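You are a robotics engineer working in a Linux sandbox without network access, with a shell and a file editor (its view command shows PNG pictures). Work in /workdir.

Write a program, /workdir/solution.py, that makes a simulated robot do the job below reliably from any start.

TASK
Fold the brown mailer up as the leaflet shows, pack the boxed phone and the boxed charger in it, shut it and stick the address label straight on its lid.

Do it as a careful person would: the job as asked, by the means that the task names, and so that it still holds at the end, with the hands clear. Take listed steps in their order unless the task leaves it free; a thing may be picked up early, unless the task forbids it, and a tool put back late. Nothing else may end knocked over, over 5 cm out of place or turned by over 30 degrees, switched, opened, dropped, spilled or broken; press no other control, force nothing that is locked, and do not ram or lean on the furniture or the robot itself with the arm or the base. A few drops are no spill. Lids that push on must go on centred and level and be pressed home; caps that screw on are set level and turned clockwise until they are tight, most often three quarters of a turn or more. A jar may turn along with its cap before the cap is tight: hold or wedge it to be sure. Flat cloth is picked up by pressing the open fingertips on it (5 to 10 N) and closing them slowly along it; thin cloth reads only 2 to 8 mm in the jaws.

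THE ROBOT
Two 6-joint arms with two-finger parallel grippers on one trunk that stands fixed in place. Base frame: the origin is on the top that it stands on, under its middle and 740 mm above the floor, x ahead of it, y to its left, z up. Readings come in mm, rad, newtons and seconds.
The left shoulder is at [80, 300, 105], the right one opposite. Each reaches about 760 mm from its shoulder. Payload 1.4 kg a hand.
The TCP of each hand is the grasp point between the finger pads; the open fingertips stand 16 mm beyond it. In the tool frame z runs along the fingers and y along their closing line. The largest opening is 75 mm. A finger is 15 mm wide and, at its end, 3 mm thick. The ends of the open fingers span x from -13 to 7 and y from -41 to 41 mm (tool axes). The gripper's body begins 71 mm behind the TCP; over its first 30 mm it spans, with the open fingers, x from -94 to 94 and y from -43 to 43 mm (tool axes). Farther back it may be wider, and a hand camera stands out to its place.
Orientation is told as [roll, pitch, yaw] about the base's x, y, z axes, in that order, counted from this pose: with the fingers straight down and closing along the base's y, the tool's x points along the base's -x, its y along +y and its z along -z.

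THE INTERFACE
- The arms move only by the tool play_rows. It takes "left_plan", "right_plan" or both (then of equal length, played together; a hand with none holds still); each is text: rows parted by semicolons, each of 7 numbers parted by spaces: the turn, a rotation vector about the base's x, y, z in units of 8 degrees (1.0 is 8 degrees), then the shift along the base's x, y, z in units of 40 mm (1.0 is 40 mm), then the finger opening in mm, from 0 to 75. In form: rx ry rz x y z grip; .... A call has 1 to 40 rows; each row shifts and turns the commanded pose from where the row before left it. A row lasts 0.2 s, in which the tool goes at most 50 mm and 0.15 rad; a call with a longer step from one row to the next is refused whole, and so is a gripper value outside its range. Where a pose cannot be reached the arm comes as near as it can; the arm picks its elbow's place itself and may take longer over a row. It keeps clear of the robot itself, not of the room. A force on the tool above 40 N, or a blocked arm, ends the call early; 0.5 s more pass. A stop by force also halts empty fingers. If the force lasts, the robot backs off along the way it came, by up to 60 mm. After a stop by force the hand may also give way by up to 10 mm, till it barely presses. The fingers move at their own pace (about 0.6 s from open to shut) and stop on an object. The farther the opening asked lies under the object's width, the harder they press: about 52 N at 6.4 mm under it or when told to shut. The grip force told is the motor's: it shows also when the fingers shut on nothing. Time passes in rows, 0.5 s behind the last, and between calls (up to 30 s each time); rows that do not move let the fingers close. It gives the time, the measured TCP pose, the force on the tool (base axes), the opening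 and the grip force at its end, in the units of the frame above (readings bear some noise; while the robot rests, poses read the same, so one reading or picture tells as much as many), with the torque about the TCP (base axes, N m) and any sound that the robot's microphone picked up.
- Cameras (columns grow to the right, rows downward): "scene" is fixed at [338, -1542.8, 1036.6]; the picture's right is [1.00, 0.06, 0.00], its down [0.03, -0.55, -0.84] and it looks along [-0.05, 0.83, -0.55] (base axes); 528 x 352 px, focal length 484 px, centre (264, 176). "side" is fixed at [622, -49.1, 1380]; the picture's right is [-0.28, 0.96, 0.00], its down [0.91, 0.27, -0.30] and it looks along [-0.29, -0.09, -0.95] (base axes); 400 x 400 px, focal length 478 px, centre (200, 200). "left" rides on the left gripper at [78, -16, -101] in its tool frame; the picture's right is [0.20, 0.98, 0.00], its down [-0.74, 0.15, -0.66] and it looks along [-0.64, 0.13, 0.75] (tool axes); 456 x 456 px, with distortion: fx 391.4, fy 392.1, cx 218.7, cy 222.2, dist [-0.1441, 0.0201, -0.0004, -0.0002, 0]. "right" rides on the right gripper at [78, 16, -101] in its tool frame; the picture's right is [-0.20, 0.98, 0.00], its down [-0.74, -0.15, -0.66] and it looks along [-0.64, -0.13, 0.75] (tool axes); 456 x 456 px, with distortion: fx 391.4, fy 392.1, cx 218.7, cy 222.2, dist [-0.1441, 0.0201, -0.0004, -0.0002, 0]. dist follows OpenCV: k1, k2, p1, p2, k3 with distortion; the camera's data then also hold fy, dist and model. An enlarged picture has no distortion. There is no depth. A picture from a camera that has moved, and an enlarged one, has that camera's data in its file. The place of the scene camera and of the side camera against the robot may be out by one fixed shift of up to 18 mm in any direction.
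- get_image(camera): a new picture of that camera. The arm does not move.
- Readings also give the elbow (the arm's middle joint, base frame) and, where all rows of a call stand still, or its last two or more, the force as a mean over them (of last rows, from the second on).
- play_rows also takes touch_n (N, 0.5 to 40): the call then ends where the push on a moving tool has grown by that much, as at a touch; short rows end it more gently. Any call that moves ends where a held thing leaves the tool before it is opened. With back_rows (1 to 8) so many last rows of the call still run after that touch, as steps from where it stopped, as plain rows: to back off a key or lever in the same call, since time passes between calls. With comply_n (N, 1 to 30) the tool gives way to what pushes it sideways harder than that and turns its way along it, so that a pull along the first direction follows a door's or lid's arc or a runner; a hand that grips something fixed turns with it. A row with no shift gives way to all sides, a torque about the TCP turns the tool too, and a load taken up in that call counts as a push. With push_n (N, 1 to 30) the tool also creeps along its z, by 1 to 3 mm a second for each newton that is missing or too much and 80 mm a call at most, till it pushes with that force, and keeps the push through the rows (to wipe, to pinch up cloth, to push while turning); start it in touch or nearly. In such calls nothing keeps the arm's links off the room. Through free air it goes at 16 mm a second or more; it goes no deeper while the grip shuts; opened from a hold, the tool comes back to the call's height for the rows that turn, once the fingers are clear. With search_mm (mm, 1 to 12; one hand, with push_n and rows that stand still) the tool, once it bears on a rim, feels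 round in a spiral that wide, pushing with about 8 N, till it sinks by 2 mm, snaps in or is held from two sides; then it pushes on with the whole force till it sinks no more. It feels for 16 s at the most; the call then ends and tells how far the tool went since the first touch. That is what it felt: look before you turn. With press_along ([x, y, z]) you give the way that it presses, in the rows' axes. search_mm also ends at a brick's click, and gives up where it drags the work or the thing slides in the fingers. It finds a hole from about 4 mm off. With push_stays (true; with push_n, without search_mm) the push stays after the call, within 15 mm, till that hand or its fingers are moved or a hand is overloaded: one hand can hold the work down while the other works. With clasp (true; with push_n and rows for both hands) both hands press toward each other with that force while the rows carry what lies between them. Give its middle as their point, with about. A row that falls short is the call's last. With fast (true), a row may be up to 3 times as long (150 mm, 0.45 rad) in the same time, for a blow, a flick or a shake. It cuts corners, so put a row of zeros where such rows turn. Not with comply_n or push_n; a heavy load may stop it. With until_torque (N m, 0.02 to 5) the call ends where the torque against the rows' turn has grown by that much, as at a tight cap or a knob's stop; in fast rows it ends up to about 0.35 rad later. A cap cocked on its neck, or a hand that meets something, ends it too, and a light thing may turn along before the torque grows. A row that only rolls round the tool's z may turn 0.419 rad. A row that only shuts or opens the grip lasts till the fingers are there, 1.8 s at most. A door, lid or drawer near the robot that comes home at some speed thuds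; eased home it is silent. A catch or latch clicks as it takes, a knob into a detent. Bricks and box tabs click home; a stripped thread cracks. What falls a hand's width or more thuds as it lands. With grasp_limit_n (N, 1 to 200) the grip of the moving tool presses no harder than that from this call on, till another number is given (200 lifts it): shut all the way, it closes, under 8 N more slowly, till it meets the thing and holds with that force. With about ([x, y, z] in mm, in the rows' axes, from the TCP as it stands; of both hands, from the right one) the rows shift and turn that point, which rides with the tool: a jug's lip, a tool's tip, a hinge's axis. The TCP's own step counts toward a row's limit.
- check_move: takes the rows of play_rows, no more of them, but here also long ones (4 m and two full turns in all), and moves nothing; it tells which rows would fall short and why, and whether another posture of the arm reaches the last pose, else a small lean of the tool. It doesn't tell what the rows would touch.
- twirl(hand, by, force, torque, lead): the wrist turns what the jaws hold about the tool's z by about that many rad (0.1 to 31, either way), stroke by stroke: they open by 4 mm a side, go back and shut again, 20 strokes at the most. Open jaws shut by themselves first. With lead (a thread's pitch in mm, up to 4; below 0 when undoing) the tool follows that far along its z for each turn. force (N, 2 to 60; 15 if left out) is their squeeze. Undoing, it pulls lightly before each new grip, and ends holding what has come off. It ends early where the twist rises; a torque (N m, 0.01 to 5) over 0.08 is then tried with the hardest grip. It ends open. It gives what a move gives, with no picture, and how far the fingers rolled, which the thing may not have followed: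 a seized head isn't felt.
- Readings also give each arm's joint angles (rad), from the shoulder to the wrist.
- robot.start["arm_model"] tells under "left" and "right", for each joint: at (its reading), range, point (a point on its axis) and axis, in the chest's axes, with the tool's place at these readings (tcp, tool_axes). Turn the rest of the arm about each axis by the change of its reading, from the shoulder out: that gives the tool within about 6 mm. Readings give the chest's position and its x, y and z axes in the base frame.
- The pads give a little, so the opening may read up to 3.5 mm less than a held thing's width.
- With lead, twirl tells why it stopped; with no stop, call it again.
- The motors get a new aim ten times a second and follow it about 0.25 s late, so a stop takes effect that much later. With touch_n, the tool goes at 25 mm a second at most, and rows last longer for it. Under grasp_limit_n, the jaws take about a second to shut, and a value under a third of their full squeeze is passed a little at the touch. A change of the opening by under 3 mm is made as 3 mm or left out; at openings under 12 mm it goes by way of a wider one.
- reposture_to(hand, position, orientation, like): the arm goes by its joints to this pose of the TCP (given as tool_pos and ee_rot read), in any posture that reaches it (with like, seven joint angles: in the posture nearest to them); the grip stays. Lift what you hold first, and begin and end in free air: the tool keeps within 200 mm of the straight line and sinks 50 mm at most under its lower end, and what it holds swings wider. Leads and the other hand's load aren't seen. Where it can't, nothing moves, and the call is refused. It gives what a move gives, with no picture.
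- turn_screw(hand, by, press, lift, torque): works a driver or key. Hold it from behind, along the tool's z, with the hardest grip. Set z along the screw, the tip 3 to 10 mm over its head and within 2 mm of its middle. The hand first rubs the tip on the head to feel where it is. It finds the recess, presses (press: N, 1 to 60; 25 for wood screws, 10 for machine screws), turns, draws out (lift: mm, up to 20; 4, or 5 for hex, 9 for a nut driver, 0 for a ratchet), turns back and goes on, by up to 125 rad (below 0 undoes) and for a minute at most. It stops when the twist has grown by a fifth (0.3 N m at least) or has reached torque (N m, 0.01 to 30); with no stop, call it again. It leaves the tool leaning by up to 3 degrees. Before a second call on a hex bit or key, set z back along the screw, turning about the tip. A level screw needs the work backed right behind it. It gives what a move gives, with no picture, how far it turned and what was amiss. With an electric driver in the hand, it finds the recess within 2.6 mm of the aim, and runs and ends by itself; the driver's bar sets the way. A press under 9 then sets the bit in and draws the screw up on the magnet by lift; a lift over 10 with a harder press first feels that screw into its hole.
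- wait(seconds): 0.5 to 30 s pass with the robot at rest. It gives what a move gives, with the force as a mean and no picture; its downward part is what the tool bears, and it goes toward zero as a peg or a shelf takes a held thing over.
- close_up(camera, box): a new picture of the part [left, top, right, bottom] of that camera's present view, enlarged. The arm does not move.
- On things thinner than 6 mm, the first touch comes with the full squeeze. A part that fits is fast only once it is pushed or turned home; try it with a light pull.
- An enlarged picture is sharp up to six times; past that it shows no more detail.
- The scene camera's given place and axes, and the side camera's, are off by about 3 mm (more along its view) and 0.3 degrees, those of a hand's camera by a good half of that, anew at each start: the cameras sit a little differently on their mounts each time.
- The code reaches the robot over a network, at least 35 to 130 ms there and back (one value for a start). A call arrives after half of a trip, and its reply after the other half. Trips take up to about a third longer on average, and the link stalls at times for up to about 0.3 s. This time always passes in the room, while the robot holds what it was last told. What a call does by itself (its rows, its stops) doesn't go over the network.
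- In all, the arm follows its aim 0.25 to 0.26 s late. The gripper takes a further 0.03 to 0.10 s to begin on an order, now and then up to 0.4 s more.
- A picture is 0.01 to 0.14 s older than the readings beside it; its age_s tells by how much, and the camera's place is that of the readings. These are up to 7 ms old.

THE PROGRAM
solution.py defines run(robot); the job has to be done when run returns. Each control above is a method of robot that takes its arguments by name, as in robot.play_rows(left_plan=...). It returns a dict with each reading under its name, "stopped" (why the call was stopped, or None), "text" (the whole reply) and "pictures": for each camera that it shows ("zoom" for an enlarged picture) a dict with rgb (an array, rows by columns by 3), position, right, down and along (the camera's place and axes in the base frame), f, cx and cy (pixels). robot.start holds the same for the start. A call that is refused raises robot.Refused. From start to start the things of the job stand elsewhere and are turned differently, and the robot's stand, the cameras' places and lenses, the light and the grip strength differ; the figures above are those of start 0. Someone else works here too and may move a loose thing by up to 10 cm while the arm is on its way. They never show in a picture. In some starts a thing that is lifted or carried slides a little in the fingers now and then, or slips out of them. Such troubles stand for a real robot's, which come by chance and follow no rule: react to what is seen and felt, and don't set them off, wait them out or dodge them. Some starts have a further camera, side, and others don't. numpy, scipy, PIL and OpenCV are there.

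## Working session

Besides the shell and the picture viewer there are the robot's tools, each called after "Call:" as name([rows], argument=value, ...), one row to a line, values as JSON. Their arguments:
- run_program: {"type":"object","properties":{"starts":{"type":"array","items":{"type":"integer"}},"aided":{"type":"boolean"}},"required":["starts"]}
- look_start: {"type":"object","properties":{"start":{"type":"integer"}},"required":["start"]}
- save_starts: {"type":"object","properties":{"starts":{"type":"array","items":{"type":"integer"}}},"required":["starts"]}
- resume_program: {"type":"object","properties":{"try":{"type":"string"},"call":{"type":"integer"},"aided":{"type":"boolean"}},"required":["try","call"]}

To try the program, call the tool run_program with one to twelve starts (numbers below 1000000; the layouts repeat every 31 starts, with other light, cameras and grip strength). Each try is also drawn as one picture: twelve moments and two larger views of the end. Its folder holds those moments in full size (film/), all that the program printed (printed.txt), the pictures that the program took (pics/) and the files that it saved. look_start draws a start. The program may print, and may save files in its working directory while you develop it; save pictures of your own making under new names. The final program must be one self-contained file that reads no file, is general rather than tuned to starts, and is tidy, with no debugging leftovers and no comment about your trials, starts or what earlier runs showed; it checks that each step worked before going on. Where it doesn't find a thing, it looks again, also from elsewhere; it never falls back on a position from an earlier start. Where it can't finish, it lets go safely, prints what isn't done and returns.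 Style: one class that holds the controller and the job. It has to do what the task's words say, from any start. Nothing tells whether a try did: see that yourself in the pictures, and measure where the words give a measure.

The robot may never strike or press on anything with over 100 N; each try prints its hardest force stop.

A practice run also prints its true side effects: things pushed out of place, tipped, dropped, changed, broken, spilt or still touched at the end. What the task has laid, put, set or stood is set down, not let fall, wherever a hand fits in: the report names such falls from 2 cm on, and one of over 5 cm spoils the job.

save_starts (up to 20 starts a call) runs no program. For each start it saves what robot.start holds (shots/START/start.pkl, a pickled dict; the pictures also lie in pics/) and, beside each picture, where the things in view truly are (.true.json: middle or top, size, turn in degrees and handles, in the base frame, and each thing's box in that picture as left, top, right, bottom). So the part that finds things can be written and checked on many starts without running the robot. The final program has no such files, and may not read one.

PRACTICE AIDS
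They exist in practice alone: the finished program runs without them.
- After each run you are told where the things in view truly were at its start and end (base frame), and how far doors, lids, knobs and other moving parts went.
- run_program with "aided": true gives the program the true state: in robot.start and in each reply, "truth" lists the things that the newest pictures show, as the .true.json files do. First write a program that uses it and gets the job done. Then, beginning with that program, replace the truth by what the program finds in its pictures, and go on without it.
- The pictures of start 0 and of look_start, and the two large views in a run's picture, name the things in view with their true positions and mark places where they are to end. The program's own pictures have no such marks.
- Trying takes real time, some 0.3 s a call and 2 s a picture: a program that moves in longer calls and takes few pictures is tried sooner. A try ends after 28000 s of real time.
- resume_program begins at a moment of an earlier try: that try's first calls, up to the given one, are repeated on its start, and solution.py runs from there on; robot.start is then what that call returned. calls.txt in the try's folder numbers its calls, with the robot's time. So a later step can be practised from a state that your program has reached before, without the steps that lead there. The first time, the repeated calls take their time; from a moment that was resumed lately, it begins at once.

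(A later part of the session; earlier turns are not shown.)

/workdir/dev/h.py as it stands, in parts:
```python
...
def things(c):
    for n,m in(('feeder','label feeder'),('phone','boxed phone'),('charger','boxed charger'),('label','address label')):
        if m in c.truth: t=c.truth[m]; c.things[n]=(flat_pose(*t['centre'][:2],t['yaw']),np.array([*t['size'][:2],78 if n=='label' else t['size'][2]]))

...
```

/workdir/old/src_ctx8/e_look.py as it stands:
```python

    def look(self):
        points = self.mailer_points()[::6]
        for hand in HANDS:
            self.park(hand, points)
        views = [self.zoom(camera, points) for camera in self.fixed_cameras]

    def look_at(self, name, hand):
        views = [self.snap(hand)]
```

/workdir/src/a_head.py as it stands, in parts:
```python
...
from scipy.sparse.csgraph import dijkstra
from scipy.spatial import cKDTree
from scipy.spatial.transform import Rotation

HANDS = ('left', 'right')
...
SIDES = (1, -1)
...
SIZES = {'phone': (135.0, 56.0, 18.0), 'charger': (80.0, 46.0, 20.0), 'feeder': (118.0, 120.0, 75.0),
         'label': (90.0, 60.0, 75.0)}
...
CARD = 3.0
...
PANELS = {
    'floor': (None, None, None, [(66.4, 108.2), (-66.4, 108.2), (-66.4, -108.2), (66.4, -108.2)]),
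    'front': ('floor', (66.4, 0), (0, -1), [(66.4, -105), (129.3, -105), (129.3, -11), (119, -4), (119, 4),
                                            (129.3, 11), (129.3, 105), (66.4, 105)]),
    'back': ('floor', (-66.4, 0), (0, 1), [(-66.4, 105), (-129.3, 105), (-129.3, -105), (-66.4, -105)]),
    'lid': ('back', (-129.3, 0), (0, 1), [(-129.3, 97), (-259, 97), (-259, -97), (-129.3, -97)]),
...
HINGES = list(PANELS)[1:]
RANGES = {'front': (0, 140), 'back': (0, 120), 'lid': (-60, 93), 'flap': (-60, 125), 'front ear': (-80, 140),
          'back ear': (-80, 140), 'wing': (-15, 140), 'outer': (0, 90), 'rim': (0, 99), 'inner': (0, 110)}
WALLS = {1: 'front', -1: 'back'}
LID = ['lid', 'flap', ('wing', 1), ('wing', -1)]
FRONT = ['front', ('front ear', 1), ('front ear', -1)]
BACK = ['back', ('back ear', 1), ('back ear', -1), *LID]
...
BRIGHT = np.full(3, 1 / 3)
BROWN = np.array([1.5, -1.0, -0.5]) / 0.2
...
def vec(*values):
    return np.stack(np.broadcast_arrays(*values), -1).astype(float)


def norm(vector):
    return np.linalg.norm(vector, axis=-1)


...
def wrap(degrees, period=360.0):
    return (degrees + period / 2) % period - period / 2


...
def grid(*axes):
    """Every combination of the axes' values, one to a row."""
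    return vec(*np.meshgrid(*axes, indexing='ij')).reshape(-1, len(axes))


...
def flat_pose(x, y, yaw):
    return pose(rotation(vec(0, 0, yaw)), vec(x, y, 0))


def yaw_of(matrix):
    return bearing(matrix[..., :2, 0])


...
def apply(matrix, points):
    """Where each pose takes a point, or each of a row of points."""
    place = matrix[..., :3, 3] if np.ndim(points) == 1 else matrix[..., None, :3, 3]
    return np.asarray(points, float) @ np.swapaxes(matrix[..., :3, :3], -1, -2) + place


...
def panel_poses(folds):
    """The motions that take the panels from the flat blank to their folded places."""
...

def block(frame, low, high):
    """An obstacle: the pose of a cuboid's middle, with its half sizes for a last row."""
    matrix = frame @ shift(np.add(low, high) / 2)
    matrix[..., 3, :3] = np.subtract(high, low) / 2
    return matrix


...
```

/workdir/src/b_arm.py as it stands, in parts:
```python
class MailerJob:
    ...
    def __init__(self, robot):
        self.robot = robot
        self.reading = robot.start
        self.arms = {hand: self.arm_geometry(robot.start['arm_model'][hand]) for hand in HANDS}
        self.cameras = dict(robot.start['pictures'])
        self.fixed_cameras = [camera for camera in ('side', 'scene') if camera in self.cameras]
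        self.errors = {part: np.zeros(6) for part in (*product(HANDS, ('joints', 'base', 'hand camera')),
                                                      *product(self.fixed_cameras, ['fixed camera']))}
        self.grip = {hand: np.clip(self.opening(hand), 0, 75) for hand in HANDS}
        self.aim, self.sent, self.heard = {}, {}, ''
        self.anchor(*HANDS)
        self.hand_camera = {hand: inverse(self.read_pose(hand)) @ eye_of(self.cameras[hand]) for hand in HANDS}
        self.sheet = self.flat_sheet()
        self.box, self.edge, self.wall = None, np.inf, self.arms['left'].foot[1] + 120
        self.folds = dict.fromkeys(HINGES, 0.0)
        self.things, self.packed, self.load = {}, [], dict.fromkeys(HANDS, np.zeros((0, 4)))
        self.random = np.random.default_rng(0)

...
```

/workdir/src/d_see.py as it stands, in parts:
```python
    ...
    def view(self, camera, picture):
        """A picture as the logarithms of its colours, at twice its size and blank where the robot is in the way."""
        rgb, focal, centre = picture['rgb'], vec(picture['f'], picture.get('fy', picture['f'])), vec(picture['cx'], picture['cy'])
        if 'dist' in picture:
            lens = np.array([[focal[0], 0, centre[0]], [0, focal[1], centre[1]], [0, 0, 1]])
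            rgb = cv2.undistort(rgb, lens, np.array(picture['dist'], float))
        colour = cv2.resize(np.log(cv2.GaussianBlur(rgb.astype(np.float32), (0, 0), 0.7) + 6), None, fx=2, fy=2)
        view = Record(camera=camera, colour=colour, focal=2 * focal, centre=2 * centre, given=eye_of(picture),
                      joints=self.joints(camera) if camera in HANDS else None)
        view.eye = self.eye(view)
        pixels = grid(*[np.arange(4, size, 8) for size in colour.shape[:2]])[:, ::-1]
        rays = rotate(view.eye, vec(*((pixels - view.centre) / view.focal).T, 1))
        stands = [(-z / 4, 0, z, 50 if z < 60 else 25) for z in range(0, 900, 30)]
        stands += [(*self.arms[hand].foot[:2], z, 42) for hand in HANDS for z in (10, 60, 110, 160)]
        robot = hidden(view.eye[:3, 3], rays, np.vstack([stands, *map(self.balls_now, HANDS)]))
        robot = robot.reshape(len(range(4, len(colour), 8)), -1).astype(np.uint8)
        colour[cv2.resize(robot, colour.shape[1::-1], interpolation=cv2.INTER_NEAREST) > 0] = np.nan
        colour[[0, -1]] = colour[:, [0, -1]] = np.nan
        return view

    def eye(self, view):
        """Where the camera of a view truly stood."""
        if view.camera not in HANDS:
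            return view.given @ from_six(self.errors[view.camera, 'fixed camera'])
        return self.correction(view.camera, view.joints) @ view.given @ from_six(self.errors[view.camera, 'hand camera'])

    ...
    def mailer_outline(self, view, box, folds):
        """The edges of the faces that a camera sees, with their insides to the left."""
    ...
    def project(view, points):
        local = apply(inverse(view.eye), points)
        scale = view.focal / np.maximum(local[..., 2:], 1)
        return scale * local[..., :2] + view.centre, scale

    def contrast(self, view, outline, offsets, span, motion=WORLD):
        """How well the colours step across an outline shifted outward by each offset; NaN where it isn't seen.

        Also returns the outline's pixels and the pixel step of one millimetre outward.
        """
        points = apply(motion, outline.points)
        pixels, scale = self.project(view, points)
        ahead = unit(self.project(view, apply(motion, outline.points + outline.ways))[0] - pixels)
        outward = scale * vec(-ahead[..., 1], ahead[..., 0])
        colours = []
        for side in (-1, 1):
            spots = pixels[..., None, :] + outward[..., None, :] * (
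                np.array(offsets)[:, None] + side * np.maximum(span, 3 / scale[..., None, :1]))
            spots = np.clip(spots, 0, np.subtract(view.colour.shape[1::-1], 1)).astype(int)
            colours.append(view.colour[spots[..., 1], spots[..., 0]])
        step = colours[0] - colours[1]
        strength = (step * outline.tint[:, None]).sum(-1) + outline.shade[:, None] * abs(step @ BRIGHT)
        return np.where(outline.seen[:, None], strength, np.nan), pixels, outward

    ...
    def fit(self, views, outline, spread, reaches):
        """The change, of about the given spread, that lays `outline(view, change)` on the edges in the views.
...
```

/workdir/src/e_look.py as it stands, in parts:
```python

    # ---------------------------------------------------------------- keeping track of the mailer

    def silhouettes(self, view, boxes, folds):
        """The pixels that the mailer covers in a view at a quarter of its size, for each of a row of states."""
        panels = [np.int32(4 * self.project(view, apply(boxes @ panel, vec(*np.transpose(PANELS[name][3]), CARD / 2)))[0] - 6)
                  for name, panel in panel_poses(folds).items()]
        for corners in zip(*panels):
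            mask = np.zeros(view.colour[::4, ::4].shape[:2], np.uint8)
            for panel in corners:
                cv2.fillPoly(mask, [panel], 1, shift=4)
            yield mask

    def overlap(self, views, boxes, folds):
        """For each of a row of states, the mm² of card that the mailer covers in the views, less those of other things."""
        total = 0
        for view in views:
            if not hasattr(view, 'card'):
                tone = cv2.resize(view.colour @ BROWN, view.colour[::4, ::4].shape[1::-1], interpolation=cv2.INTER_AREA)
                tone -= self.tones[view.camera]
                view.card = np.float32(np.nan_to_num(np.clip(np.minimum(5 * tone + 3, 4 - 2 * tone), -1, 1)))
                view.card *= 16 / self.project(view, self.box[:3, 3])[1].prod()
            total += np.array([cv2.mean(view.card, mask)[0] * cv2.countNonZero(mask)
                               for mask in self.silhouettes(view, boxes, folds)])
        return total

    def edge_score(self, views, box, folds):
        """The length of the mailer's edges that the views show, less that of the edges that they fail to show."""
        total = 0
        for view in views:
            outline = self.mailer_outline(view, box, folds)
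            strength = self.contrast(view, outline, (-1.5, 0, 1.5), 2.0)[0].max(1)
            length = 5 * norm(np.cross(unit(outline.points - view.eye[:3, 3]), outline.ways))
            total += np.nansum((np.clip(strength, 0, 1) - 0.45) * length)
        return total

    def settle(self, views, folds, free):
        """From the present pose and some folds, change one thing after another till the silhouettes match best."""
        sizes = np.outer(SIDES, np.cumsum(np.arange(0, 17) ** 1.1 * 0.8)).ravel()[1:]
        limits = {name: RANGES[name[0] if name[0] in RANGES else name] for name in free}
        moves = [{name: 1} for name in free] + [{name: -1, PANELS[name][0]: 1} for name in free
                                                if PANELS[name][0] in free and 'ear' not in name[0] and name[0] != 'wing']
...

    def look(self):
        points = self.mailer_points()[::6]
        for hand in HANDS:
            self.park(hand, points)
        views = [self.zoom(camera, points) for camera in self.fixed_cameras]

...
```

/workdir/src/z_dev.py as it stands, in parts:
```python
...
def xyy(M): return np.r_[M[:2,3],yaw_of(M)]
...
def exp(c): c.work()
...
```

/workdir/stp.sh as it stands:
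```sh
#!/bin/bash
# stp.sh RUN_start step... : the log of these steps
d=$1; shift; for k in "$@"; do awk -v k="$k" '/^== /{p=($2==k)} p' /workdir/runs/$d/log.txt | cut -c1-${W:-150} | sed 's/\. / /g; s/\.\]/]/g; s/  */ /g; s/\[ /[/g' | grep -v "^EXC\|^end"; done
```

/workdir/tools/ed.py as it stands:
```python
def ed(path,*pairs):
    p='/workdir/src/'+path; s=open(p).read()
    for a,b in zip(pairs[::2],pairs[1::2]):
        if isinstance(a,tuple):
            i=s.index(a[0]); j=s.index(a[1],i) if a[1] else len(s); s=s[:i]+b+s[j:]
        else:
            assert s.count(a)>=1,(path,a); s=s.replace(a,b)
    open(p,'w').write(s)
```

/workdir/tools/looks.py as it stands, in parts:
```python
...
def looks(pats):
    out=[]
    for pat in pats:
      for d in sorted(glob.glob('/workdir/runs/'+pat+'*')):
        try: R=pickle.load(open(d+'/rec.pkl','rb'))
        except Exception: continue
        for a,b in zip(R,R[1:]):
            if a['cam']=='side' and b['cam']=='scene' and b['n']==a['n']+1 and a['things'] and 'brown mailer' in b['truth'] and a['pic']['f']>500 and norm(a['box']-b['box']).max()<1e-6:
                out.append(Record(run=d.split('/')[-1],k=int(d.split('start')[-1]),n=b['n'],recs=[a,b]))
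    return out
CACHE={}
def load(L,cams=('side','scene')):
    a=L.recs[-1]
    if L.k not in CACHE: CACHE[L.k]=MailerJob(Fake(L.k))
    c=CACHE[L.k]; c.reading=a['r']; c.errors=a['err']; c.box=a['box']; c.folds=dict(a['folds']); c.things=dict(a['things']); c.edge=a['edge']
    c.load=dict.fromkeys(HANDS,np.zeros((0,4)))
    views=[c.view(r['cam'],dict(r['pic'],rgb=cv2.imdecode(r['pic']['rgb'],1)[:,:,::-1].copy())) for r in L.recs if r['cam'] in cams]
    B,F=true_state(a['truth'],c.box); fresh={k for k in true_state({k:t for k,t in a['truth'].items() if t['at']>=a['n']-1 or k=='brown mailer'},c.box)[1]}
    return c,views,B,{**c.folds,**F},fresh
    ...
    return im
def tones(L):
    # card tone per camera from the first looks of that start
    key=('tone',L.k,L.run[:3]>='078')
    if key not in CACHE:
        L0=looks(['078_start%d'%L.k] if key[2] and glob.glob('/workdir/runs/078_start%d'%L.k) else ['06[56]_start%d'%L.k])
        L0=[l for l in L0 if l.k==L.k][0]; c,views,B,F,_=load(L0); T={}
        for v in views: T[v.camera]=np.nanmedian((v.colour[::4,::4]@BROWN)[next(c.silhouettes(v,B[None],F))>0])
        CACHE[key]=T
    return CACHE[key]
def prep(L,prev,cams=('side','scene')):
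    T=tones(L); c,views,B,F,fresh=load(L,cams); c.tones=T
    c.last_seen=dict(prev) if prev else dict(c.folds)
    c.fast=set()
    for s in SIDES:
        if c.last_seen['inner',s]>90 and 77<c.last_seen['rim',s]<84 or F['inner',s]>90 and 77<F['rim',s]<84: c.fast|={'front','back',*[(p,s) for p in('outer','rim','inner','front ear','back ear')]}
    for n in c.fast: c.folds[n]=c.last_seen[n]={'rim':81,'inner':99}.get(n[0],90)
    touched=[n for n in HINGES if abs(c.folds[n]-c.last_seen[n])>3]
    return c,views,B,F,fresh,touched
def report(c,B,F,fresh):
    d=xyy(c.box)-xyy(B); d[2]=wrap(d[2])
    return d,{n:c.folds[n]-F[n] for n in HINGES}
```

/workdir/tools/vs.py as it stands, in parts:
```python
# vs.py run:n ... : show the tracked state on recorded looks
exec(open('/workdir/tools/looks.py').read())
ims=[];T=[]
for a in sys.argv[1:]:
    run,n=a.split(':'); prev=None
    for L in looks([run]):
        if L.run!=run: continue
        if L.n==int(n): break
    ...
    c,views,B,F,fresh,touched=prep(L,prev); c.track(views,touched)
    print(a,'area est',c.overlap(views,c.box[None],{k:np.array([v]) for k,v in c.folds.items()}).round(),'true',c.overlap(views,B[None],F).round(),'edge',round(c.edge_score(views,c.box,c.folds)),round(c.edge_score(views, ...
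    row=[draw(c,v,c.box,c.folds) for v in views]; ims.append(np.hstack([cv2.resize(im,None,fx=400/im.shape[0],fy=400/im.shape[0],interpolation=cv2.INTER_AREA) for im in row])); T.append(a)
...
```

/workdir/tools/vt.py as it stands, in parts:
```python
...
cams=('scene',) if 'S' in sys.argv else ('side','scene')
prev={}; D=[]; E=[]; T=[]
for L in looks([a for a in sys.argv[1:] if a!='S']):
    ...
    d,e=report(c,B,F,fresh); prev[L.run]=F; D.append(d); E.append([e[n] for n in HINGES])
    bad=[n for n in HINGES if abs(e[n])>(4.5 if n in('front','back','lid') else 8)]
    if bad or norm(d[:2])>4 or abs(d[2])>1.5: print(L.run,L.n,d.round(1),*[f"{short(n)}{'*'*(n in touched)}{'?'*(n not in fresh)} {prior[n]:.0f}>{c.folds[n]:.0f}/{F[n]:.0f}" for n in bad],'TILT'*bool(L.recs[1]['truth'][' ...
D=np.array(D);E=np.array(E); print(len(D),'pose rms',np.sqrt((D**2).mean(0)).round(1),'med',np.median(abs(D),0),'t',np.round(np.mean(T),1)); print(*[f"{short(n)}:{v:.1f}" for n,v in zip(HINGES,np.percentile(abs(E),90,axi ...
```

View /workdir/view/a.png

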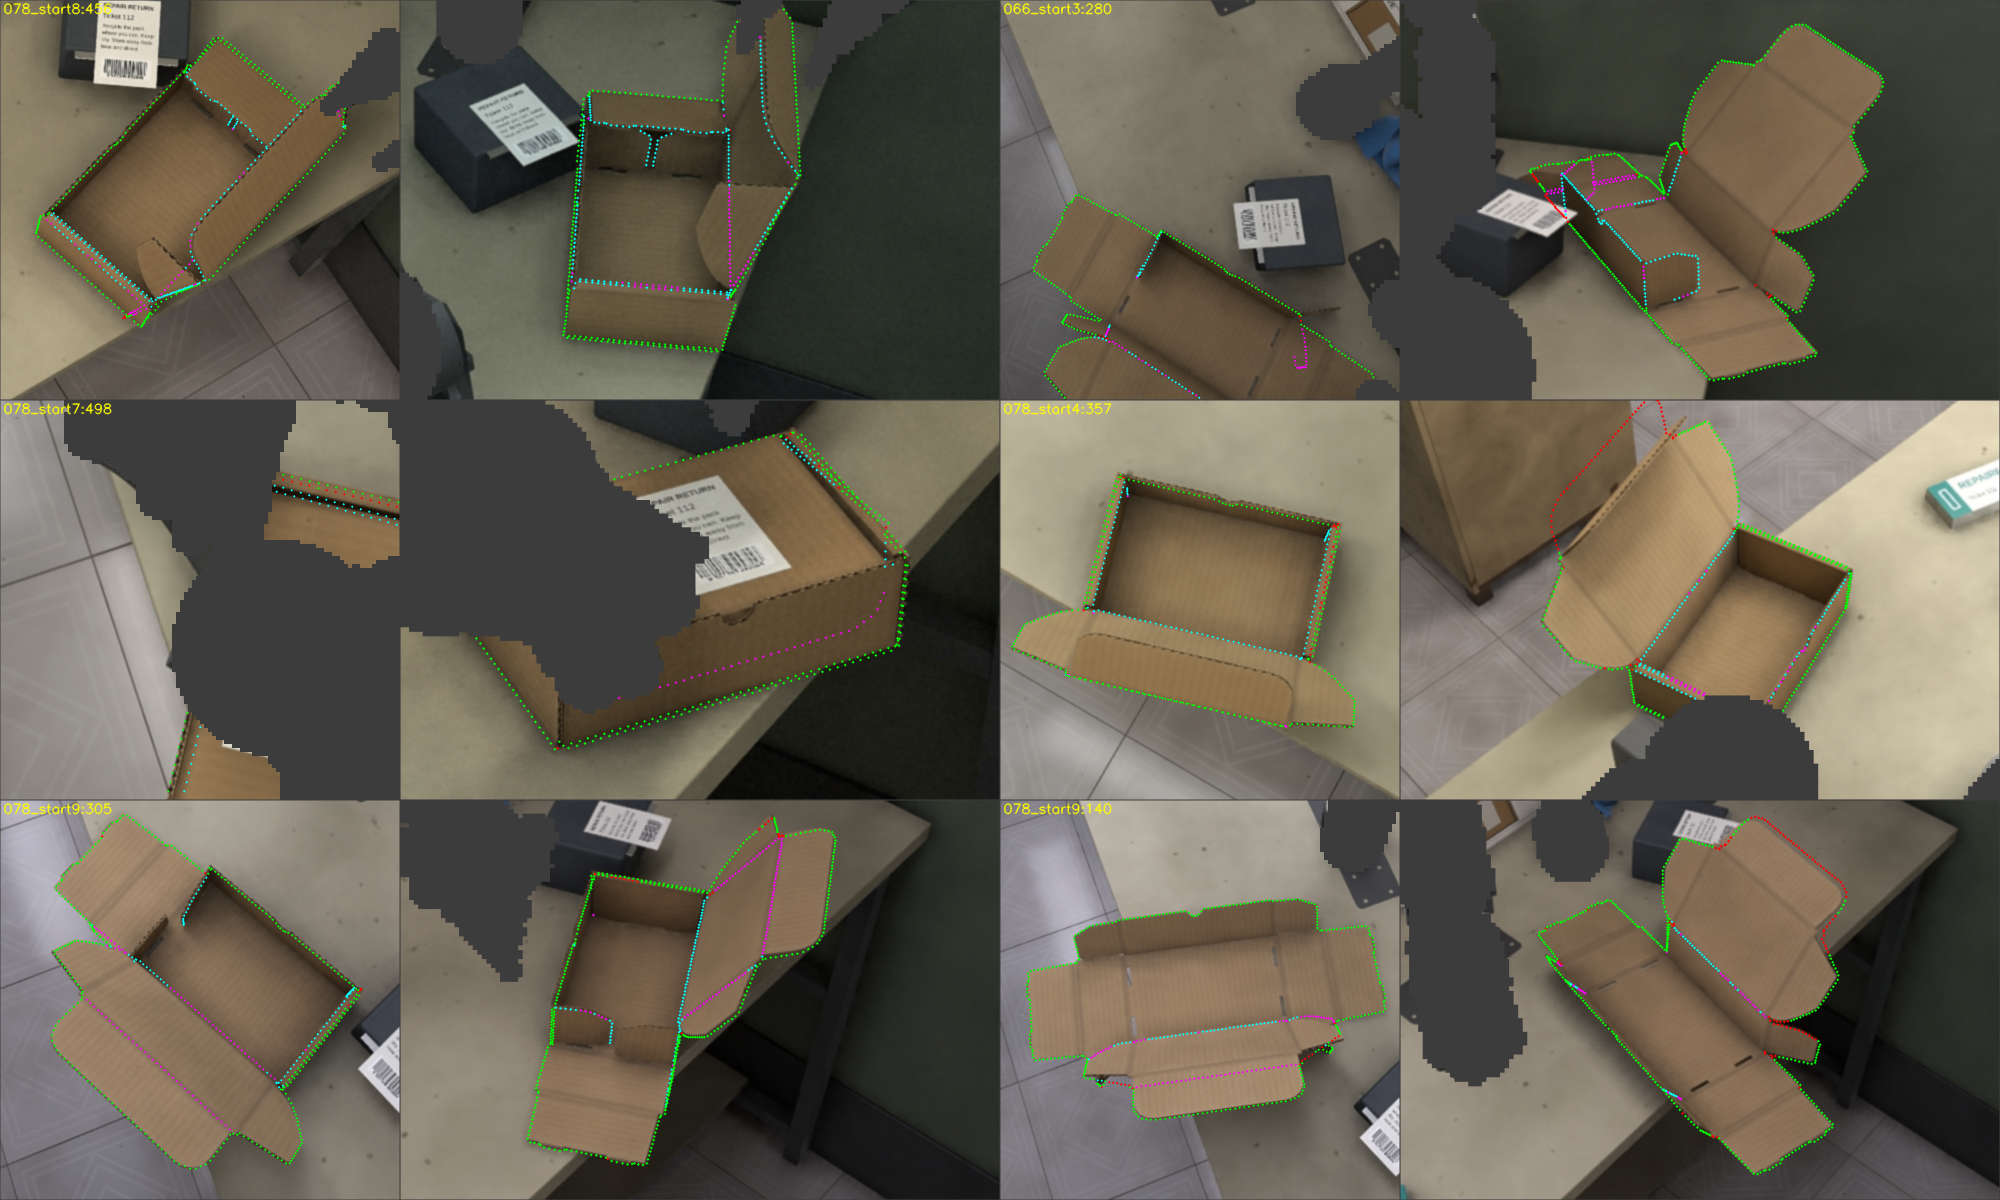

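```bash
cd /workdir; python3 - <<'E'
exec(open('tools/ed.py').read())
ed('a_head.py',("RANGES = {","WALLS = {"),"""RANGES = {'front': (0, 140), 'back': (0, 120), 'lid': (-60, 92), 'flap': (-60, 125), 'front ear': (-80, 140),
          'back ear': (-80, 140), 'wing': (-15, 140), 'outer': (0, 90), 'rim': (0, 99), 'inner': (0, 110)}
LEAST, MOST = np.transpose([(-np.inf, np.inf)] * 3 + [RANGES.get(name) or RANGES[name[0]] for name in HINGES])
CHAINS = [['back', 'lid', 'flap'], *[[(part, sign) for part in ('outer', 'rim', 'inner')] for sign in SIDES]]
""")
ed('d_see.py',"        for side in (-1, 1):\n            spots","        for side in (-1, 0, 1):\n            spots",
"""        step = colours[0] - colours[1]
        strength = (step * outline.tint[:, None]).sum(-1) + outline.shade[:, None] * abs(step @ BRIGHT)
""","""        strength = (((colours[0] - colours[2]) * outline.tint[:, None]).sum(-1)
                    + outline.shade[:, None] * np.ptp(np.array(colours) @ BRIGHT, axis=0))
""")
s=open('src/e_look.py').read()
open('src/e_look.py','w').write('''
    # ---------------------------------------------------------------- keeping track of the mailer

    def state(self):
        """The mailer's place, its turn and its folds as one row of numbers."""
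        return np.r_[self.box[:2, 3], yaw_of(self.box), [self.folds[name] for name in HINGES]]

    def silhouettes(self, view, states):
        """The pixels that the mailer covers in a view at a quarter of its size, for each of some states."""
        boxes, folds = unpack(states)
        faces = [np.int32(4 * self.project(view, apply(boxes @ panel, vec(*np.transpose(PANELS[name][3]), z)))[0] - 6)
                 for name, panel in panel_poses(folds).items() for z in (0, CARD)]
        for corners in zip(*faces):
            mask = np.zeros(view.tone.shape, np.uint8)
            for face in corners:
                cv2.fillPoly(mask, [face], 1, shift=4)
            yield mask

    def learn_backdrop(self, views):
        """Note each camera's tone of card, and where the fixed ones see that tone on other things than the mailer."""
        for view in views:
            mask = next(self.silhouettes(view, self.state()[None]))
            tones = view.tone[(mask > 0) & np.isfinite(view.tone)]
            if len(tones) > 100:
                self.tones[view.camera] = np.median(tones)
            if view.camera not in HANDS:
                alike = (abs(view.tone - self.tones[view.camera]) < 0.8) & (cv2.dilate(mask, np.ones((5, 5))) == 0)
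                self.backdrop.append(Record(camera=view.camera, focal=view.focal, centre=view.centre, alike=alike))

    def card_map(self, view):
        """The mm² of card that each pixel shows; below zero for other things, and zero where that can't be told."""
        tone = view.tone - self.tones[view.camera]
        card = np.float32(np.nan_to_num(np.clip(np.minimum(5 * tone + 3, 4 - 2 * tone), -1, 1)))
        for old in self.backdrop:
            if old.camera == view.camera:
                scale = view.focal / old.focal
                warp = np.c_[np.diag(scale), (view.centre - 1.5 - scale * (old.centre - 1.5)) / 4]
                card[(cv2.warpAffine(np.float32(old.alike), warp, card.shape[::-1]) > 0.1) & (card > 0)] = 0
        feeder = self.things.get('feeder', self.box)
        if norm((feeder - view.eye)[:2, 3]) < norm((self.box - view.eye)[:2, 3]):
            corners = apply(feeder, grid((-0.55, 0.85), (-0.55, 0.55), (0, 1)) * SIZES['feeder'])
            hull = cv2.convexHull(np.int32(self.project(view, corners)[0] / 4))
            card = np.maximum(card, cv2.fillConvexPoly(np.full_like(card, -1), hull, 0))
        size = 4 / self.project(view, self.box[:3, 3])[1].mean()
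        return cv2.GaussianBlur(card, (0, 0), 2.5 / size) * size ** 2

    def overlap(self, views, states):
        """How much card the mailer covers in the views, for each of some states."""
        return sum(np.array([cv2.mean(view.card, mask)[0] * cv2.countNonZero(mask)
                             for mask in self.silhouettes(view, states)]) for view in views)

    def inner_edges(self, views, state):
        """How much edge of card before card the views show of a state, less what they fail to show; in mm."""
        total = 0
        for view in views:
            outline = self.mailer_outline(view, *unpack(state))
            strength, pixels, outward = self.contrast(view, outline, (-1.5, 0, 1.5), 2.0)
            seen = np.isfinite(strength.max(1))
            spots = pixels[seen] / norm(outward).mean()
            crowd = np.exp(-cdist(spots, spots, 'sqeuclidean') / 25).sum(1)
            total += (9 * (np.clip(strength[seen].max(1), 0, 1) - 0.5) * (outline.shade[seen] > 0) / crowd).sum()
        return total

    def track(self, views, touched=()):
        """Find the mailer's pose and folds in some views; panels that were touched are the likeliest to have moved.

        Returns the touched panels whose folds the views leave in doubt.
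        """
        expected, names = self.state(), ['x', 'y', 'yaw', *HINGES]
        free = [k for k, name in enumerate(names) if name not in self.fast]
        stiffness = np.array([5 if k < 3 else 20 if name in touched else 70 for k, name in enumerate(names)])
        for view in views:
            view.card = self.card_map(view)

        def ranked(states):
            states = np.clip(states, LEAST, MOST)
            scores = self.overlap(views, states) - np.sqrt(abs(states - expected)) @ stiffness
            return states[np.argsort(-scores)], -np.sort(-scores)

        def scatter(state, parts, sizes, count):
            axes, states = np.eye(len(state))[parts] * np.reshape(sizes, (-1, 1)), state[None]
            for size in (1, 0.3, 0.15, 0.08, 0.04):
                draws = self.random.normal(0, size, (count if size == 1 else count // 3, len(parts))) @ axes
                states = ranked(np.vstack([states, states[self.random.choice(len(states), len(draws))] + draws]))[0][:6]
            return states[0]

        state = scatter(expected, [0, 1, 2], (45, 45, 15), 200)
        for chain in CHAINS:
            parts = [k for k in free if names[k] in chain]
            if set(chain) & set(touched) and parts:
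                state = scatter(state, parts, 45, 400)
        steps = np.outer(SIDES, np.arange(15) ** 2 * 0.7).ravel()[1:, None]
        for k in free * 2:
            state = ranked(state + steps * np.eye(len(state))[k] / (3 if k < 3 else 1))[0][0]
        doubtful = []
        for k in free:
            if names[k] in touched:
                states, scores = ranked(state + np.outer(np.arange(-180, 180, 4), np.eye(len(state))[k]))
                states, first = np.unique(states[scores > scores[0] - 400], axis=0, return_index=True)
                scores = scores[first] + [6 * self.inner_edges(views, state) for state in states]
                state = states[scores.argmax()]
                self.margins[names[k]] = scores.max() - np.max(scores[abs(states - state)[:, k] > 25], initial=-1e9)
        axes = np.eye(len(state))[free]
        change = self.fit(views, lambda view, change: self.mailer_outline(view, *unpack(state + change @ axes)),
                          [3 if k < 3 or names[k] in touched else 1.5 for k in free], (4, 2.5))[0]
        self.box, self.folds = unpack(np.clip(state + change @ axes, LEAST, MOST))
        return doubtful

'''+s[s.index('    def look(self)'):])
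ed('a_head.py','def block(frame','''def unpack(state):
    """The pose and the folds that a row of numbers stands for."""
    return flat_pose(*state.T[:3]), dict(zip(HINGES, state.T[3:]))


def block(frame''','from scipy.spatial import cKDTree\n','from scipy.spatial import cKDTree\nfrom scipy.spatial.distance import cdist\n')
ed('d_see.py',"        colour[[0, -1]] = colour[:, [0, -1]] = np.nan\n","        colour[[0, -1]] = colour[:, [0, -1]] = np.nan\n        view.tone = cv2.resize(colour @ BROWN, None, fx=0.25, fy=0.25, interpolation=cv2.INTER_AREA)\n")
ed('b_arm.py',"        self.random = np","        self.tones, self.backdrop, self.fast, self.margins = {}, [], set(), {}\n        self.random = np")
p='tools/looks.py'; s=open(p).read()
s=s[:s.index('def tones')]+'''def tones(L):
    key=('tone',L.k,L.run[:3]>='078')
    if key not in CACHE:
        run=L.run if pickle.load(open(f'/workdir/runs/{L.run}/rec.pkl','rb'))[0]['n']==0 else sorted(d for d in glob.glob('/workdir/runs/0[67]*_start%d'%L.k) if os.path.exists(d+'/rec.pkl') and d[-12:]<L.run+'~' and os.path.exists(d+'/mark_01.txt') and d.split('/')[-1]<L.run)[-1].split('/')[-1]
        R=pickle.load(open(f'/workdir/runs/{run}/rec.pkl','rb')); j=[i for i,r in enumerate(R) if r['things']][0]; full=[r for r in R[:j] if r['cam'] in('side','scene') and r['pic']['f']<600]
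        V=[]
        for r in full:
            c,v,B,F,_=load(Record(k=L.k,recs=[dict(r,err=R[j]['err'],box=R[j-1]['box'],truth=R[j]['truth'])])); V+=v
        c.tones={}; c.backdrop=[]; c.learn_backdrop(V); CACHE[key]=c.tones,c.backdrop
    return CACHE[key]
def row(B,F): return np.r_[xyy(B),[F[n] for n in HINGES]]
def prep(L,prev,cams=('side','scene')):
    T=tones(L); c,views,B,F,fresh=load(L,cams); c.tones,c.backdrop=T
    last=dict(prev) if prev else dict(c.folds)
    c.fast=set(); c.margins={}
    for s in SIDES:
        if F['inner',s]>90 and 77<F['rim',s]<84: c.fast|={'front','back',*[(p,s) for p in('outer','rim','inner','front ear','back ear')]}
    for n in c.fast: c.folds[n]=last[n]={'rim':81,'inner':99}.get(n[0],90)
    touched={n for n in HINGES if abs(c.folds[n]-last[n])>3}
    if 'back' in touched: touched|=set(BACK)
    if 'front' in touched: touched|=set(FRONT)
    if 'lid' in touched: touched|=set(LID)
    if touched&set(LID): touched.add('lid')
    for s in SIDES:
        if ('outer',s) in touched: touched|={(p,s) for p in('rim','inner','front ear','back ear')}
    return c,views,B,F,fresh,touched
def report(c,B,F,fresh):
    d=xyy(c.box)-xyy(B); d[2]=wrap(d[2])
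    return d,{n:c.folds[n]-F[n] for n in HINGES}
'''
s=s.replace("and a['pic']['f']>500 and","and a['pic']['f']>500 and b['pic']['f']<4200 and")
open(p,'w').write(s)
p='tools/vs.py'; s=open(p).read()
s=s.replace(s[s.index("    print(a,"):s.index("    row=[")],"    print(a,'area est,true',c.overlap(views,np.array([c.state(),row(B,F)])).round(),'edge',round(c.inner_edges(views,c.state())),round(c.inner_edges(views,row(B,F))))\n").replace("    row=[","    rw=[").replace("in row]","in rw]")
open(p,'w').write(s)
p='tools/vt.py'; s=open(p).read()
s=s.replace("/{F[n]:.0f}\" for n in bad]","/{F[n]:.0f}\"+(f'm{min(c.margins[n],999):.0f}' if n in c.margins else '') for n in bad]").replace("else 8)]","else 11)]").replace("4.5 if","5.5 if").replace("prev={};","M=[]; prev={};").replace("    if bad or","    M+=[m for n,m in c.margins.items() if n not in bad]\n    if bad or")+"print('margins',np.percentile(np.minimum(M,999),[2,5,10,20,50]).round())\n"
open(p,'w').write(s)
E
cat > vt.sh <<'E'
export OMP_NUM_THREADS=1; cd /workdir; python3 tools/vt.py 078_start0 078_start1 078_start3 078_start4 078_start6 078_start8 $1 > /tmp/o1 2>&1 & python3 tools/vt.py 078_start7 078_start9 065 066 067 069 070 $1 > /tmp/o2 2>&1; wait; cat /tmp/o1 /tmp/o2 | cut -c1-170 | sed 's/\. / /g; s/\.\]/]/g; s/  */ /g; s/\[ /[/g; s/_start/_/'
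E
chmod +x vt.sh; ./vt.sh
```

```text
078_0 328 [-1.8 2.7 -0.3] r-*? 81>19/54m305 i-*? 99>97/62m684 
078_0 371 [-1.2 4.1 -0.6] r-*? 81>16/54m154 i-*? 99>100/63m999 
078_3 104 [-0.1 0.8 0.1] lid* 0>-3/3m999 
078_3 124 [-0.3 1.1 -0.1] back* 92>59/52m999 lid* -28>-10/1m999 
078_4 378 [-26.2 2.2 -0.4] lid* -34>-22/-8m999 flap 72>74/48 w+* 92>-12/16m999 
078_6 346 [11 -0.4 0.3] 
078_8 162 [-0.7 1.9 0.3] front* 92>140/77m999 fe+* -38>-37/-5m999 fe-* -38>-37/-5m999 
078_8 363 [-1.2 2.4 0.2] r-*? 81>82/70m542 
078_8 373 [-0.8 2.4 0.2] r-? 70>67/53 i-? 109>109/64 
078_8 456 [1 2.7 0.2] flap 66>66/47 
078_8 558 [0.4 3.1 -0.3] flap 47>49/61 
161 pose rms [2.5 1.6 0.3] med [0.7 1.2 0.2] t 0.9
front:2.1 back:2.0 lid:3.3 flap:3.2 fe+:1.3 be+:1.9 w+:2.0 o+:0.5 r+:1.3 i+:1.4 fe-:1.0 be-:1.5 w-:2.2 o-:1.0 r-:0.7 i-:0.9
margins [119 284 464 668 999]
078_7 498 [-1.9 3.7 -0.6] 
078_9 342 [-2.2 2 0.1] o+ 1>72/50 r+ 0>11/51 i+ 0>0/65 
065_2 342 [-0.2 1.2 0.4] r+*? 81>10/38m700 i+*? 99>100/72m999 
065_2 393 [0.1 1.1 0.2] r+* 81>9/38m430 i+* 99>100/72m999 
066_1 142 [0.8 0.5 0.2] lid*? -22>52/58m999 
066_2 103 [1.4 0.4 -0.1] back* 90>82/25m999 lid* -22>-27/58m999 flap* 0>45/1m999 be+* -38>-39/0m999 be-* -38>-16/0m343 w-* 0>-12/0m999 
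066_2 295 [0.4 1.3 0 ] r-*? 81>10/40m701 i-*? 99>100/71m999 
066_2 361 [-0.3 1.4 0.3] r-*? 81>74/40m999 i-*? 99>34/71m664 
066_2 424 [0 0.9 0.4] r-*? 81>9/40m868 i-*? 99>102/72m999 
066_28 128 [1.2 1.8 -0.2] back* 90>49/36m999 lid*? -22>-4/17m999 
066_28 172 [1.7 1.8 -0.1] be+? -11>2/-11 
066_28 345 [0.8 1.1 0.7] r+*? 81>83/38m999 i+*? 99>24/72m833 
066_28 366 [0.6 1.3 0.6] r+? 38>36/48 i+? 72>70/25 
066_28 388 [0.2 0.9 -0.1] r+? 48>51/63 i+? 25>28/15 
066_3 116 [0.2 1.3 0.4] lid* -22>5/10m999 
066_3 299 [-0.2 1.3 -0.3] fe+? 92>93/74 
066_3 374 [-0.6 1.8 -0.5] fe+*? 74>138/90m13 be+* 82>107/82m53 r+*? 81>4/30m9 i+* 99>97/72m999 
066_3 442 [0.4 1.2 0.1] r+*? 81>5/31m999 i+* 99>98/73m999 
067_2 115 [0.3 1.7 0.4] lid* -28>-18/-9m999 
067_2 289 [-0.5 1.2 -0 ] r+* 81>8/34m164 i+* 99>96/72m432 
067_2 356 [-0.3 0.8 0.4] fe+* 90>104/90m123 be+* 87>100/87m213 r+* 81>5/34m772 i+* 99>99/73m999 
067_2 422 [-0.7 1.4 -0.3] fe+* 90>102/90m150 be+* 87>98/87m199 r+* 81>72/34m288 i+* 99>36/73m495 
069_2 126 [0.4 1.3 -0.3] flap 2>-5/-31 w+ 0>13/0 w-? 0>14/0 
069_2 276 [-0.5 2 -0.5] be+* 88>103/88m143 r+* 81>8/38m571 i+* 99>99/71m750 
170 pose rms [0.8 1.3 0.3] med [0.5 1.2 0.3] t 1.1
front:2.1 back:2.2 lid:3.2 flap:2.2 fe+:2.3 be+:3.2 w+:1.4 o+:1.5 r+:1.2 i+:1.4 fe-:0.9 be-:1.7 w-:2.1 o-:0.7 r-:0.6 i-:0.7
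margins [123 187 373 669 999]
```

```bash
cd /workdir; OMP_NUM_THREADS=1 python3 tools/vs.py 078_start4:378 078_start6:346 078_start8:162 066_start2:103 069_start2:126 078_start3:124
```

```text
078_start4:378 area est,true [79059. 90289.] edge 124 344
078_start6:346 area est,true [94261. 94744.] edge 222 239
078_start8:162 area est,true [211007. 212222.] edge -271 -14
066_start2:103 area est,true [160846. 164928.] edge -147 155
069_start2:126 area est,true [170881. 173276.] edge -128 -31
078_start3:124 area est,true [208608. 209689.] edge -66 7
```

View /workdir/view/a.png

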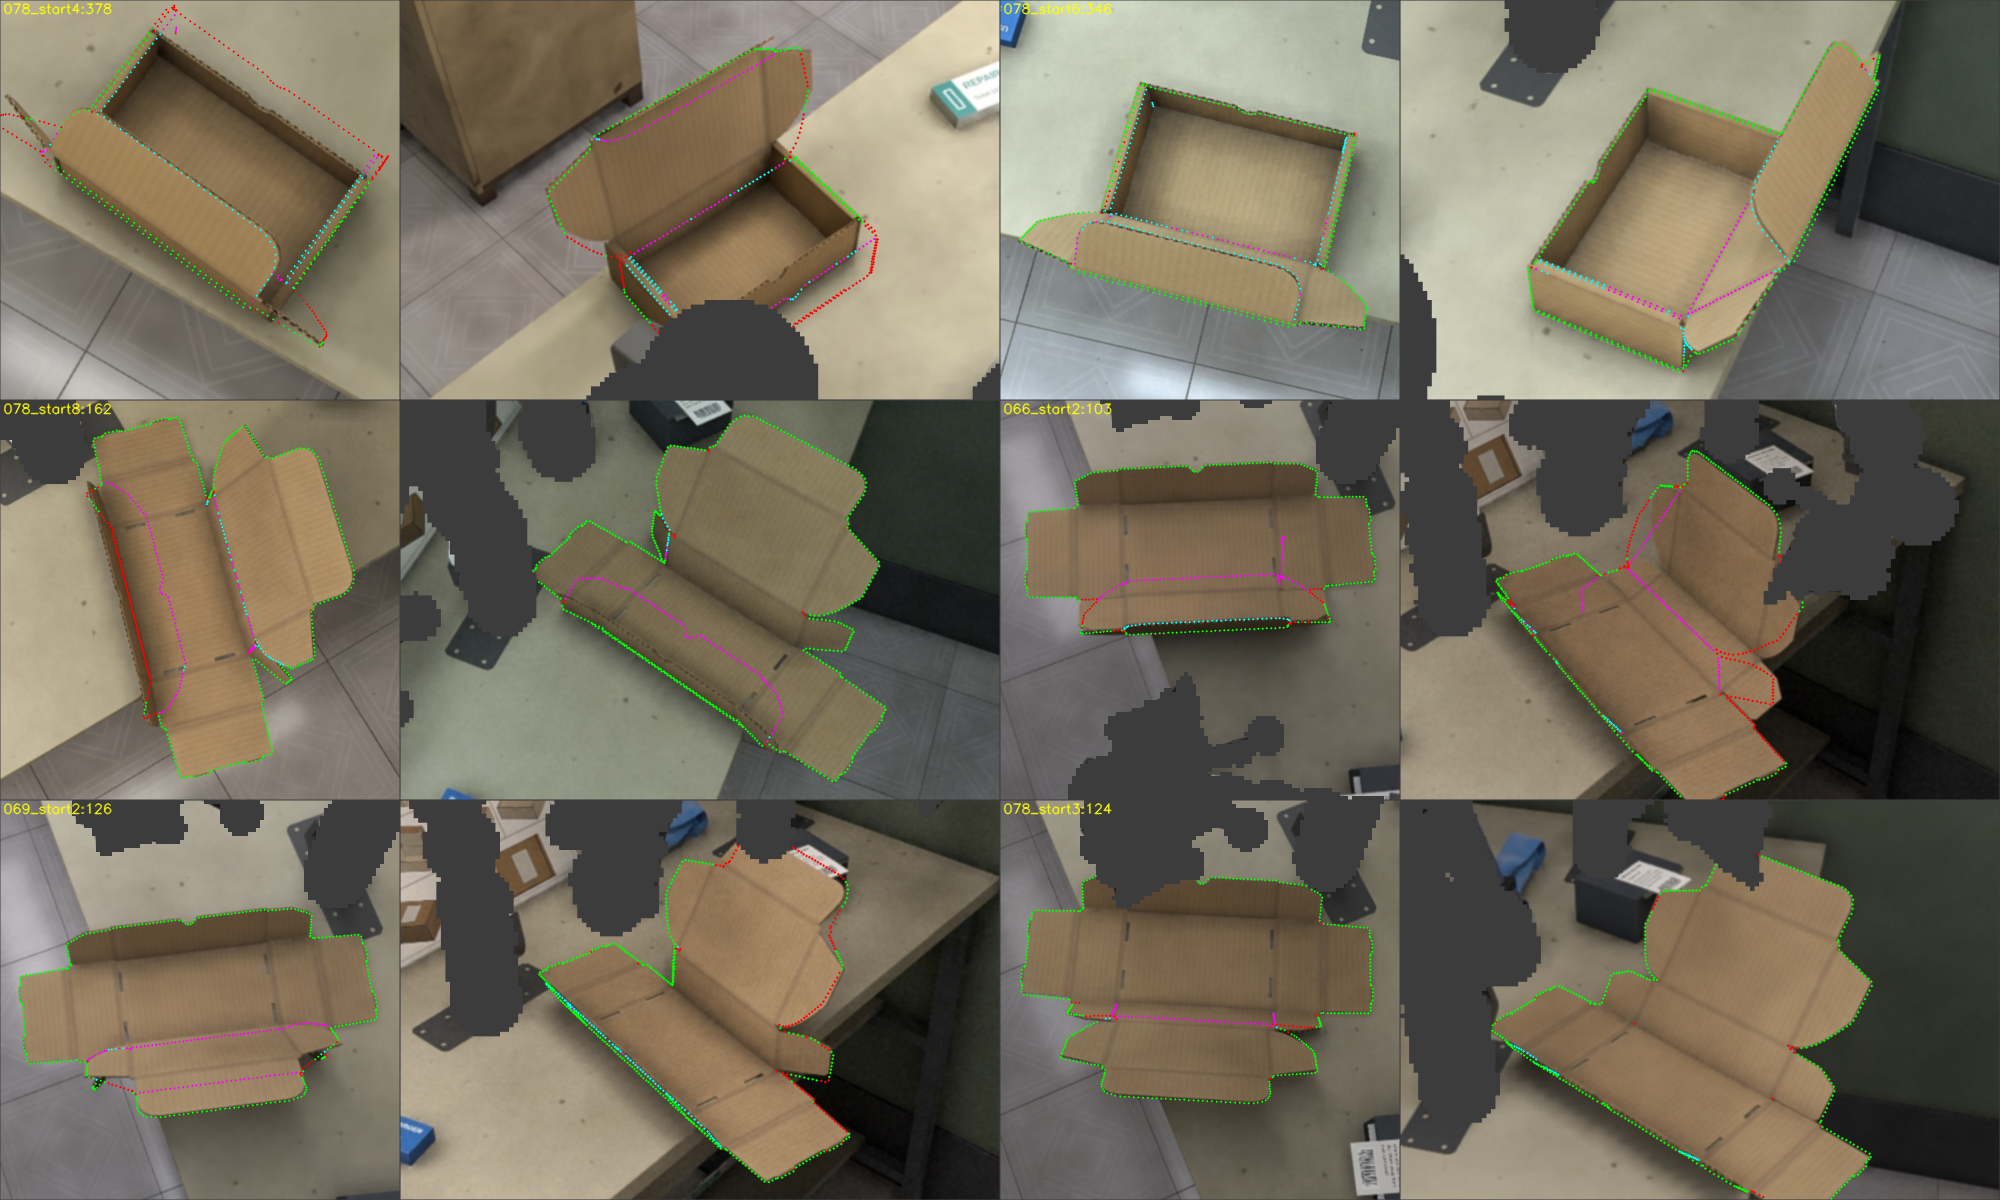

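```bash
cd /workdir; python3 - <<'E'
exec(open('tools/ed.py').read())
ed('e_look.py',("        def scatter(state","        doubtful = []"),'''        loose = np.array([k in free and (k < 3 or name in (*touched, 'lid', 'flap')) for k, name in enumerate(names)])
        wild = self.random.random((600, len(names))) < self.random.random((600, 1)) * loose
        states = np.where(self.random.random((600, 1)) < 0.7, expected, np.r_[expected[:3], self.last_seen[3:]])
        states = np.where(loose, states, expected) + wild * np.r_[35, 35, 12, [35] * len(HINGES)] * self.random.normal(size=wild.shape)
        states, scores = (part[:POP] for part in ranked(states))
        for _ in range(GEN):
            leaders = states[self.random.choice(np.argsort(-scores)[:POP // 6], POP)]
            steps = leaders - states + self.random.permutation(states) - self.random.permutation(states)
            steps = steps * self.random.uniform(0.4, 0.9, (POP, 1)) * (self.random.random(steps.shape) < self.random.uniform(0.2, 1.2, (POP, 1)))
            trials = np.clip(states + steps + loose * self.random.normal(0, 0.4, steps.shape), LEAST, MOST)
            gains = score(trials) - scores
            states[gains > 0], scores = trials[gains > 0], scores + np.maximum(gains, 0)
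        state = states[scores.argmax()]
        steps = np.outer(SIDES, np.arange(15) ** 2 * 0.7).ravel()[1:, None]
        for k in free * 2:
            state = ranked(state + steps * np.eye(len(state))[k] / (3 if k < 3 else 1))[0][0]
''',("        def ranked(states):","        loose = np"),'''        def score(states):
            return self.overlap(views, states) - np.sqrt(abs(states - expected)) @ stiffness

        def ranked(states):
            states = np.clip(states, LEAST, MOST)
            scores = score(states)
            return states[np.argsort(-scores)], -np.sort(-scores)

''',"        return doubtful\n","        self.last_seen = self.state()\n        return doubtful\n")
ed('a_head.py',"CHAINS = [","POP, GEN = 60, 60\nCHAINS = [")
p='tools/looks.py'; s=open(p).read()
s=s.replace("    touched={n for","    c.last_seen=row(c.box,last)\n    touched={n for").replace("    return d,{n:c.folds[n]-F[n] for n in HINGES}","""    e={n:c.folds[n]-F[n] for n in HINGES}
    for s in SIDES: e['inner',s]+=e['rim',s]; e['rim',s]=0
    return d,e""")
open(p,'w').write(s)
E
./vt.sh
```

```text
078_4 378 [-0.9 -0.5 0.8] flap 72>72/48 
078_8 373 [-0.5 2.4 0.2] i-? 109>109/64 
078_8 456 [1.1 2.7 0.2] flap 66>66/47 
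078_8 558 [0.4 3.4 -0.2] flap 47>47/61 
161 pose rms [1 1.6 0.3] med [0.6 1.1 0.3] t 2.1
front:2.0 back:2.1 lid:3.6 flap:3.0 fe+:1.2 be+:1.8 w+:1.8 o+:0.4 r+:0.0 i+:0.8 fe-:0.9 be-:1.4 w-:2.2 o-:1.0 r-:0.0 i-:1.1
margins [144 235 486 666 999]
078_7 474 [0.3 0.9 -0.1] flap*? 90>119/88m30 
078_7 498 [-2 3.6 -0.6] 
078_9 342 [-1.5 2.2 0.1] o+ 1>71/50 i+ 0>3/65 
065_0 106 [0 0.5 -0.1] back* 90>91/38m999 lid* -22>-29/57m999 flap* 0>56/1m999 be+*? -38>-16/0m999 w+*? 0>-12/0m999 
065_2 116 [1.2 1.9 -0.1] lid* -22>49/61m999 flap* 0>41/0m999 w+* 0>13/0m999 
065_2 127 [0.4 1.5 -0.2] back 39>33/28 lid 61>42/50 
066_28 366 [0.7 1.1 0.7] i+? 72>71/25 
066_3 299 [-0.2 1.2 -0.3] fe+? 92>93/74 
066_3 374 [-0.8 1.7 -0.5] fe+*? 74>140/90m2 be+* 82>109/82m53 
067_2 289 [-0.4 1.4 -0 ] be+* 87>99/87m217 
067_2 422 [-0.4 1.4 -0.2] fe+* 90>104/90m106 be+* 87>98/87m212 
069_2 276 [-0.2 1.9 -0.5] fe+* 96>104/89m311 be+* 88>102/88m247 
170 pose rms [0.7 1.2 0.3] med [0.5 1.1 0.3] t 2.3
front:2.0 back:1.9 lid:3.1 flap:2.4 fe+:2.0 be+:2.7 w+:1.3 o+:1.3 r+:0.0 i+:0.9 fe-:1.0 be-:1.4 w-:2.1 o-:0.6 r-:0.0 i-:1.0
margins [114 159 334 703 999]
```

```bash
cd /workdir; python3 - <<'E'
import pickle,glob,numpy as np
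for d in sorted(glob.glob('/workdir/runs/0[67][05-9]*')):
    try: R=pickle.load(open(d+'/rec.pkl','rb'))
    except Exception: continue
    last={}
    for r in R:
        for n in ('boxed phone','boxed charger','label feeder'):
            t=r.get('truth',{}).get(n)
            if t and n in last and np.linalg.norm(np.subtract(t['centre'],last[n]['centre']))>3 and t['centre'][2]<11+30*(n=='label feeder'):
                print(d.split('/')[-1],n,last[n]['centre'],last[n]['at'],'->',t['centre'],t['at'],round(t['yaw']-last[n]['yaw']),'box',r['box'][:2,3].round(),'tools',np.round(r['r']['left_tool_pos']),np.round(r['r']['right_tool_pos']))
            if t: last[n]=t
E
./stp.sh 078_start4 14 15 | head -30
```

```text
075_start2 boxed phone [312.0, -614.0, 9.0] 443 -> [345.0, -571.0, 9.0] 447 2 box [315. -63.] tools [416.  92. 132.] [ 287. -627.   75.]
075_start2 boxed phone [379.0, 3.0, 12.0] 505 -> [675.0, -3.0, -719.0] 510 -73 box [378.  -3.] tools [390.  23.  93.] [ 354. -410.  188.]
075_start2 boxed charger [377.0, 6.0, 31.0] 505 -> [724.0, -14.0, -730.0] 510 -82 box [378.  -3.] tools [390.  23.  93.] [ 354. -410.  188.]
== 14 pack the phone #418 1070s
#418 1070s carry r[67 55 36] to [306 -11 35]
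 T#427 1100s [307 -12 35] 
 at phone [0 0 0] charger [0 0 -0] label [0 0 0]
#433 1112s do r cost 0.0/0.0
 T#442 1135s [307 -12 35] 
== 15 pack the charger #443 1136s
 at charger [0 0 -0] label [0 0 0]
 >> #449 1153s left hand out of reach: row 6 (row 6: the arm would meet the robot's body; short by 6.0 mm and 0.0 rad)
 T#454 1163s [307 -12 35] 
 at charger [0 0 -0] label [0 0 0]
 >> #457 1174s left hand out of reach: row 5 (row 5: the arm would meet the robot's body; short by 4.0 mm and 0.0 rad)
 T#463 1187s [307 -12 35] 
 at charger [0 0 -0] label [0 0 0]
 >> #468 1200s left hand out of reach: row 5 (row 5: the arm would meet the robot's body; short by 5.0 mm and 0.0 rad)
 T#473 1211s [307 -12 35] 
```

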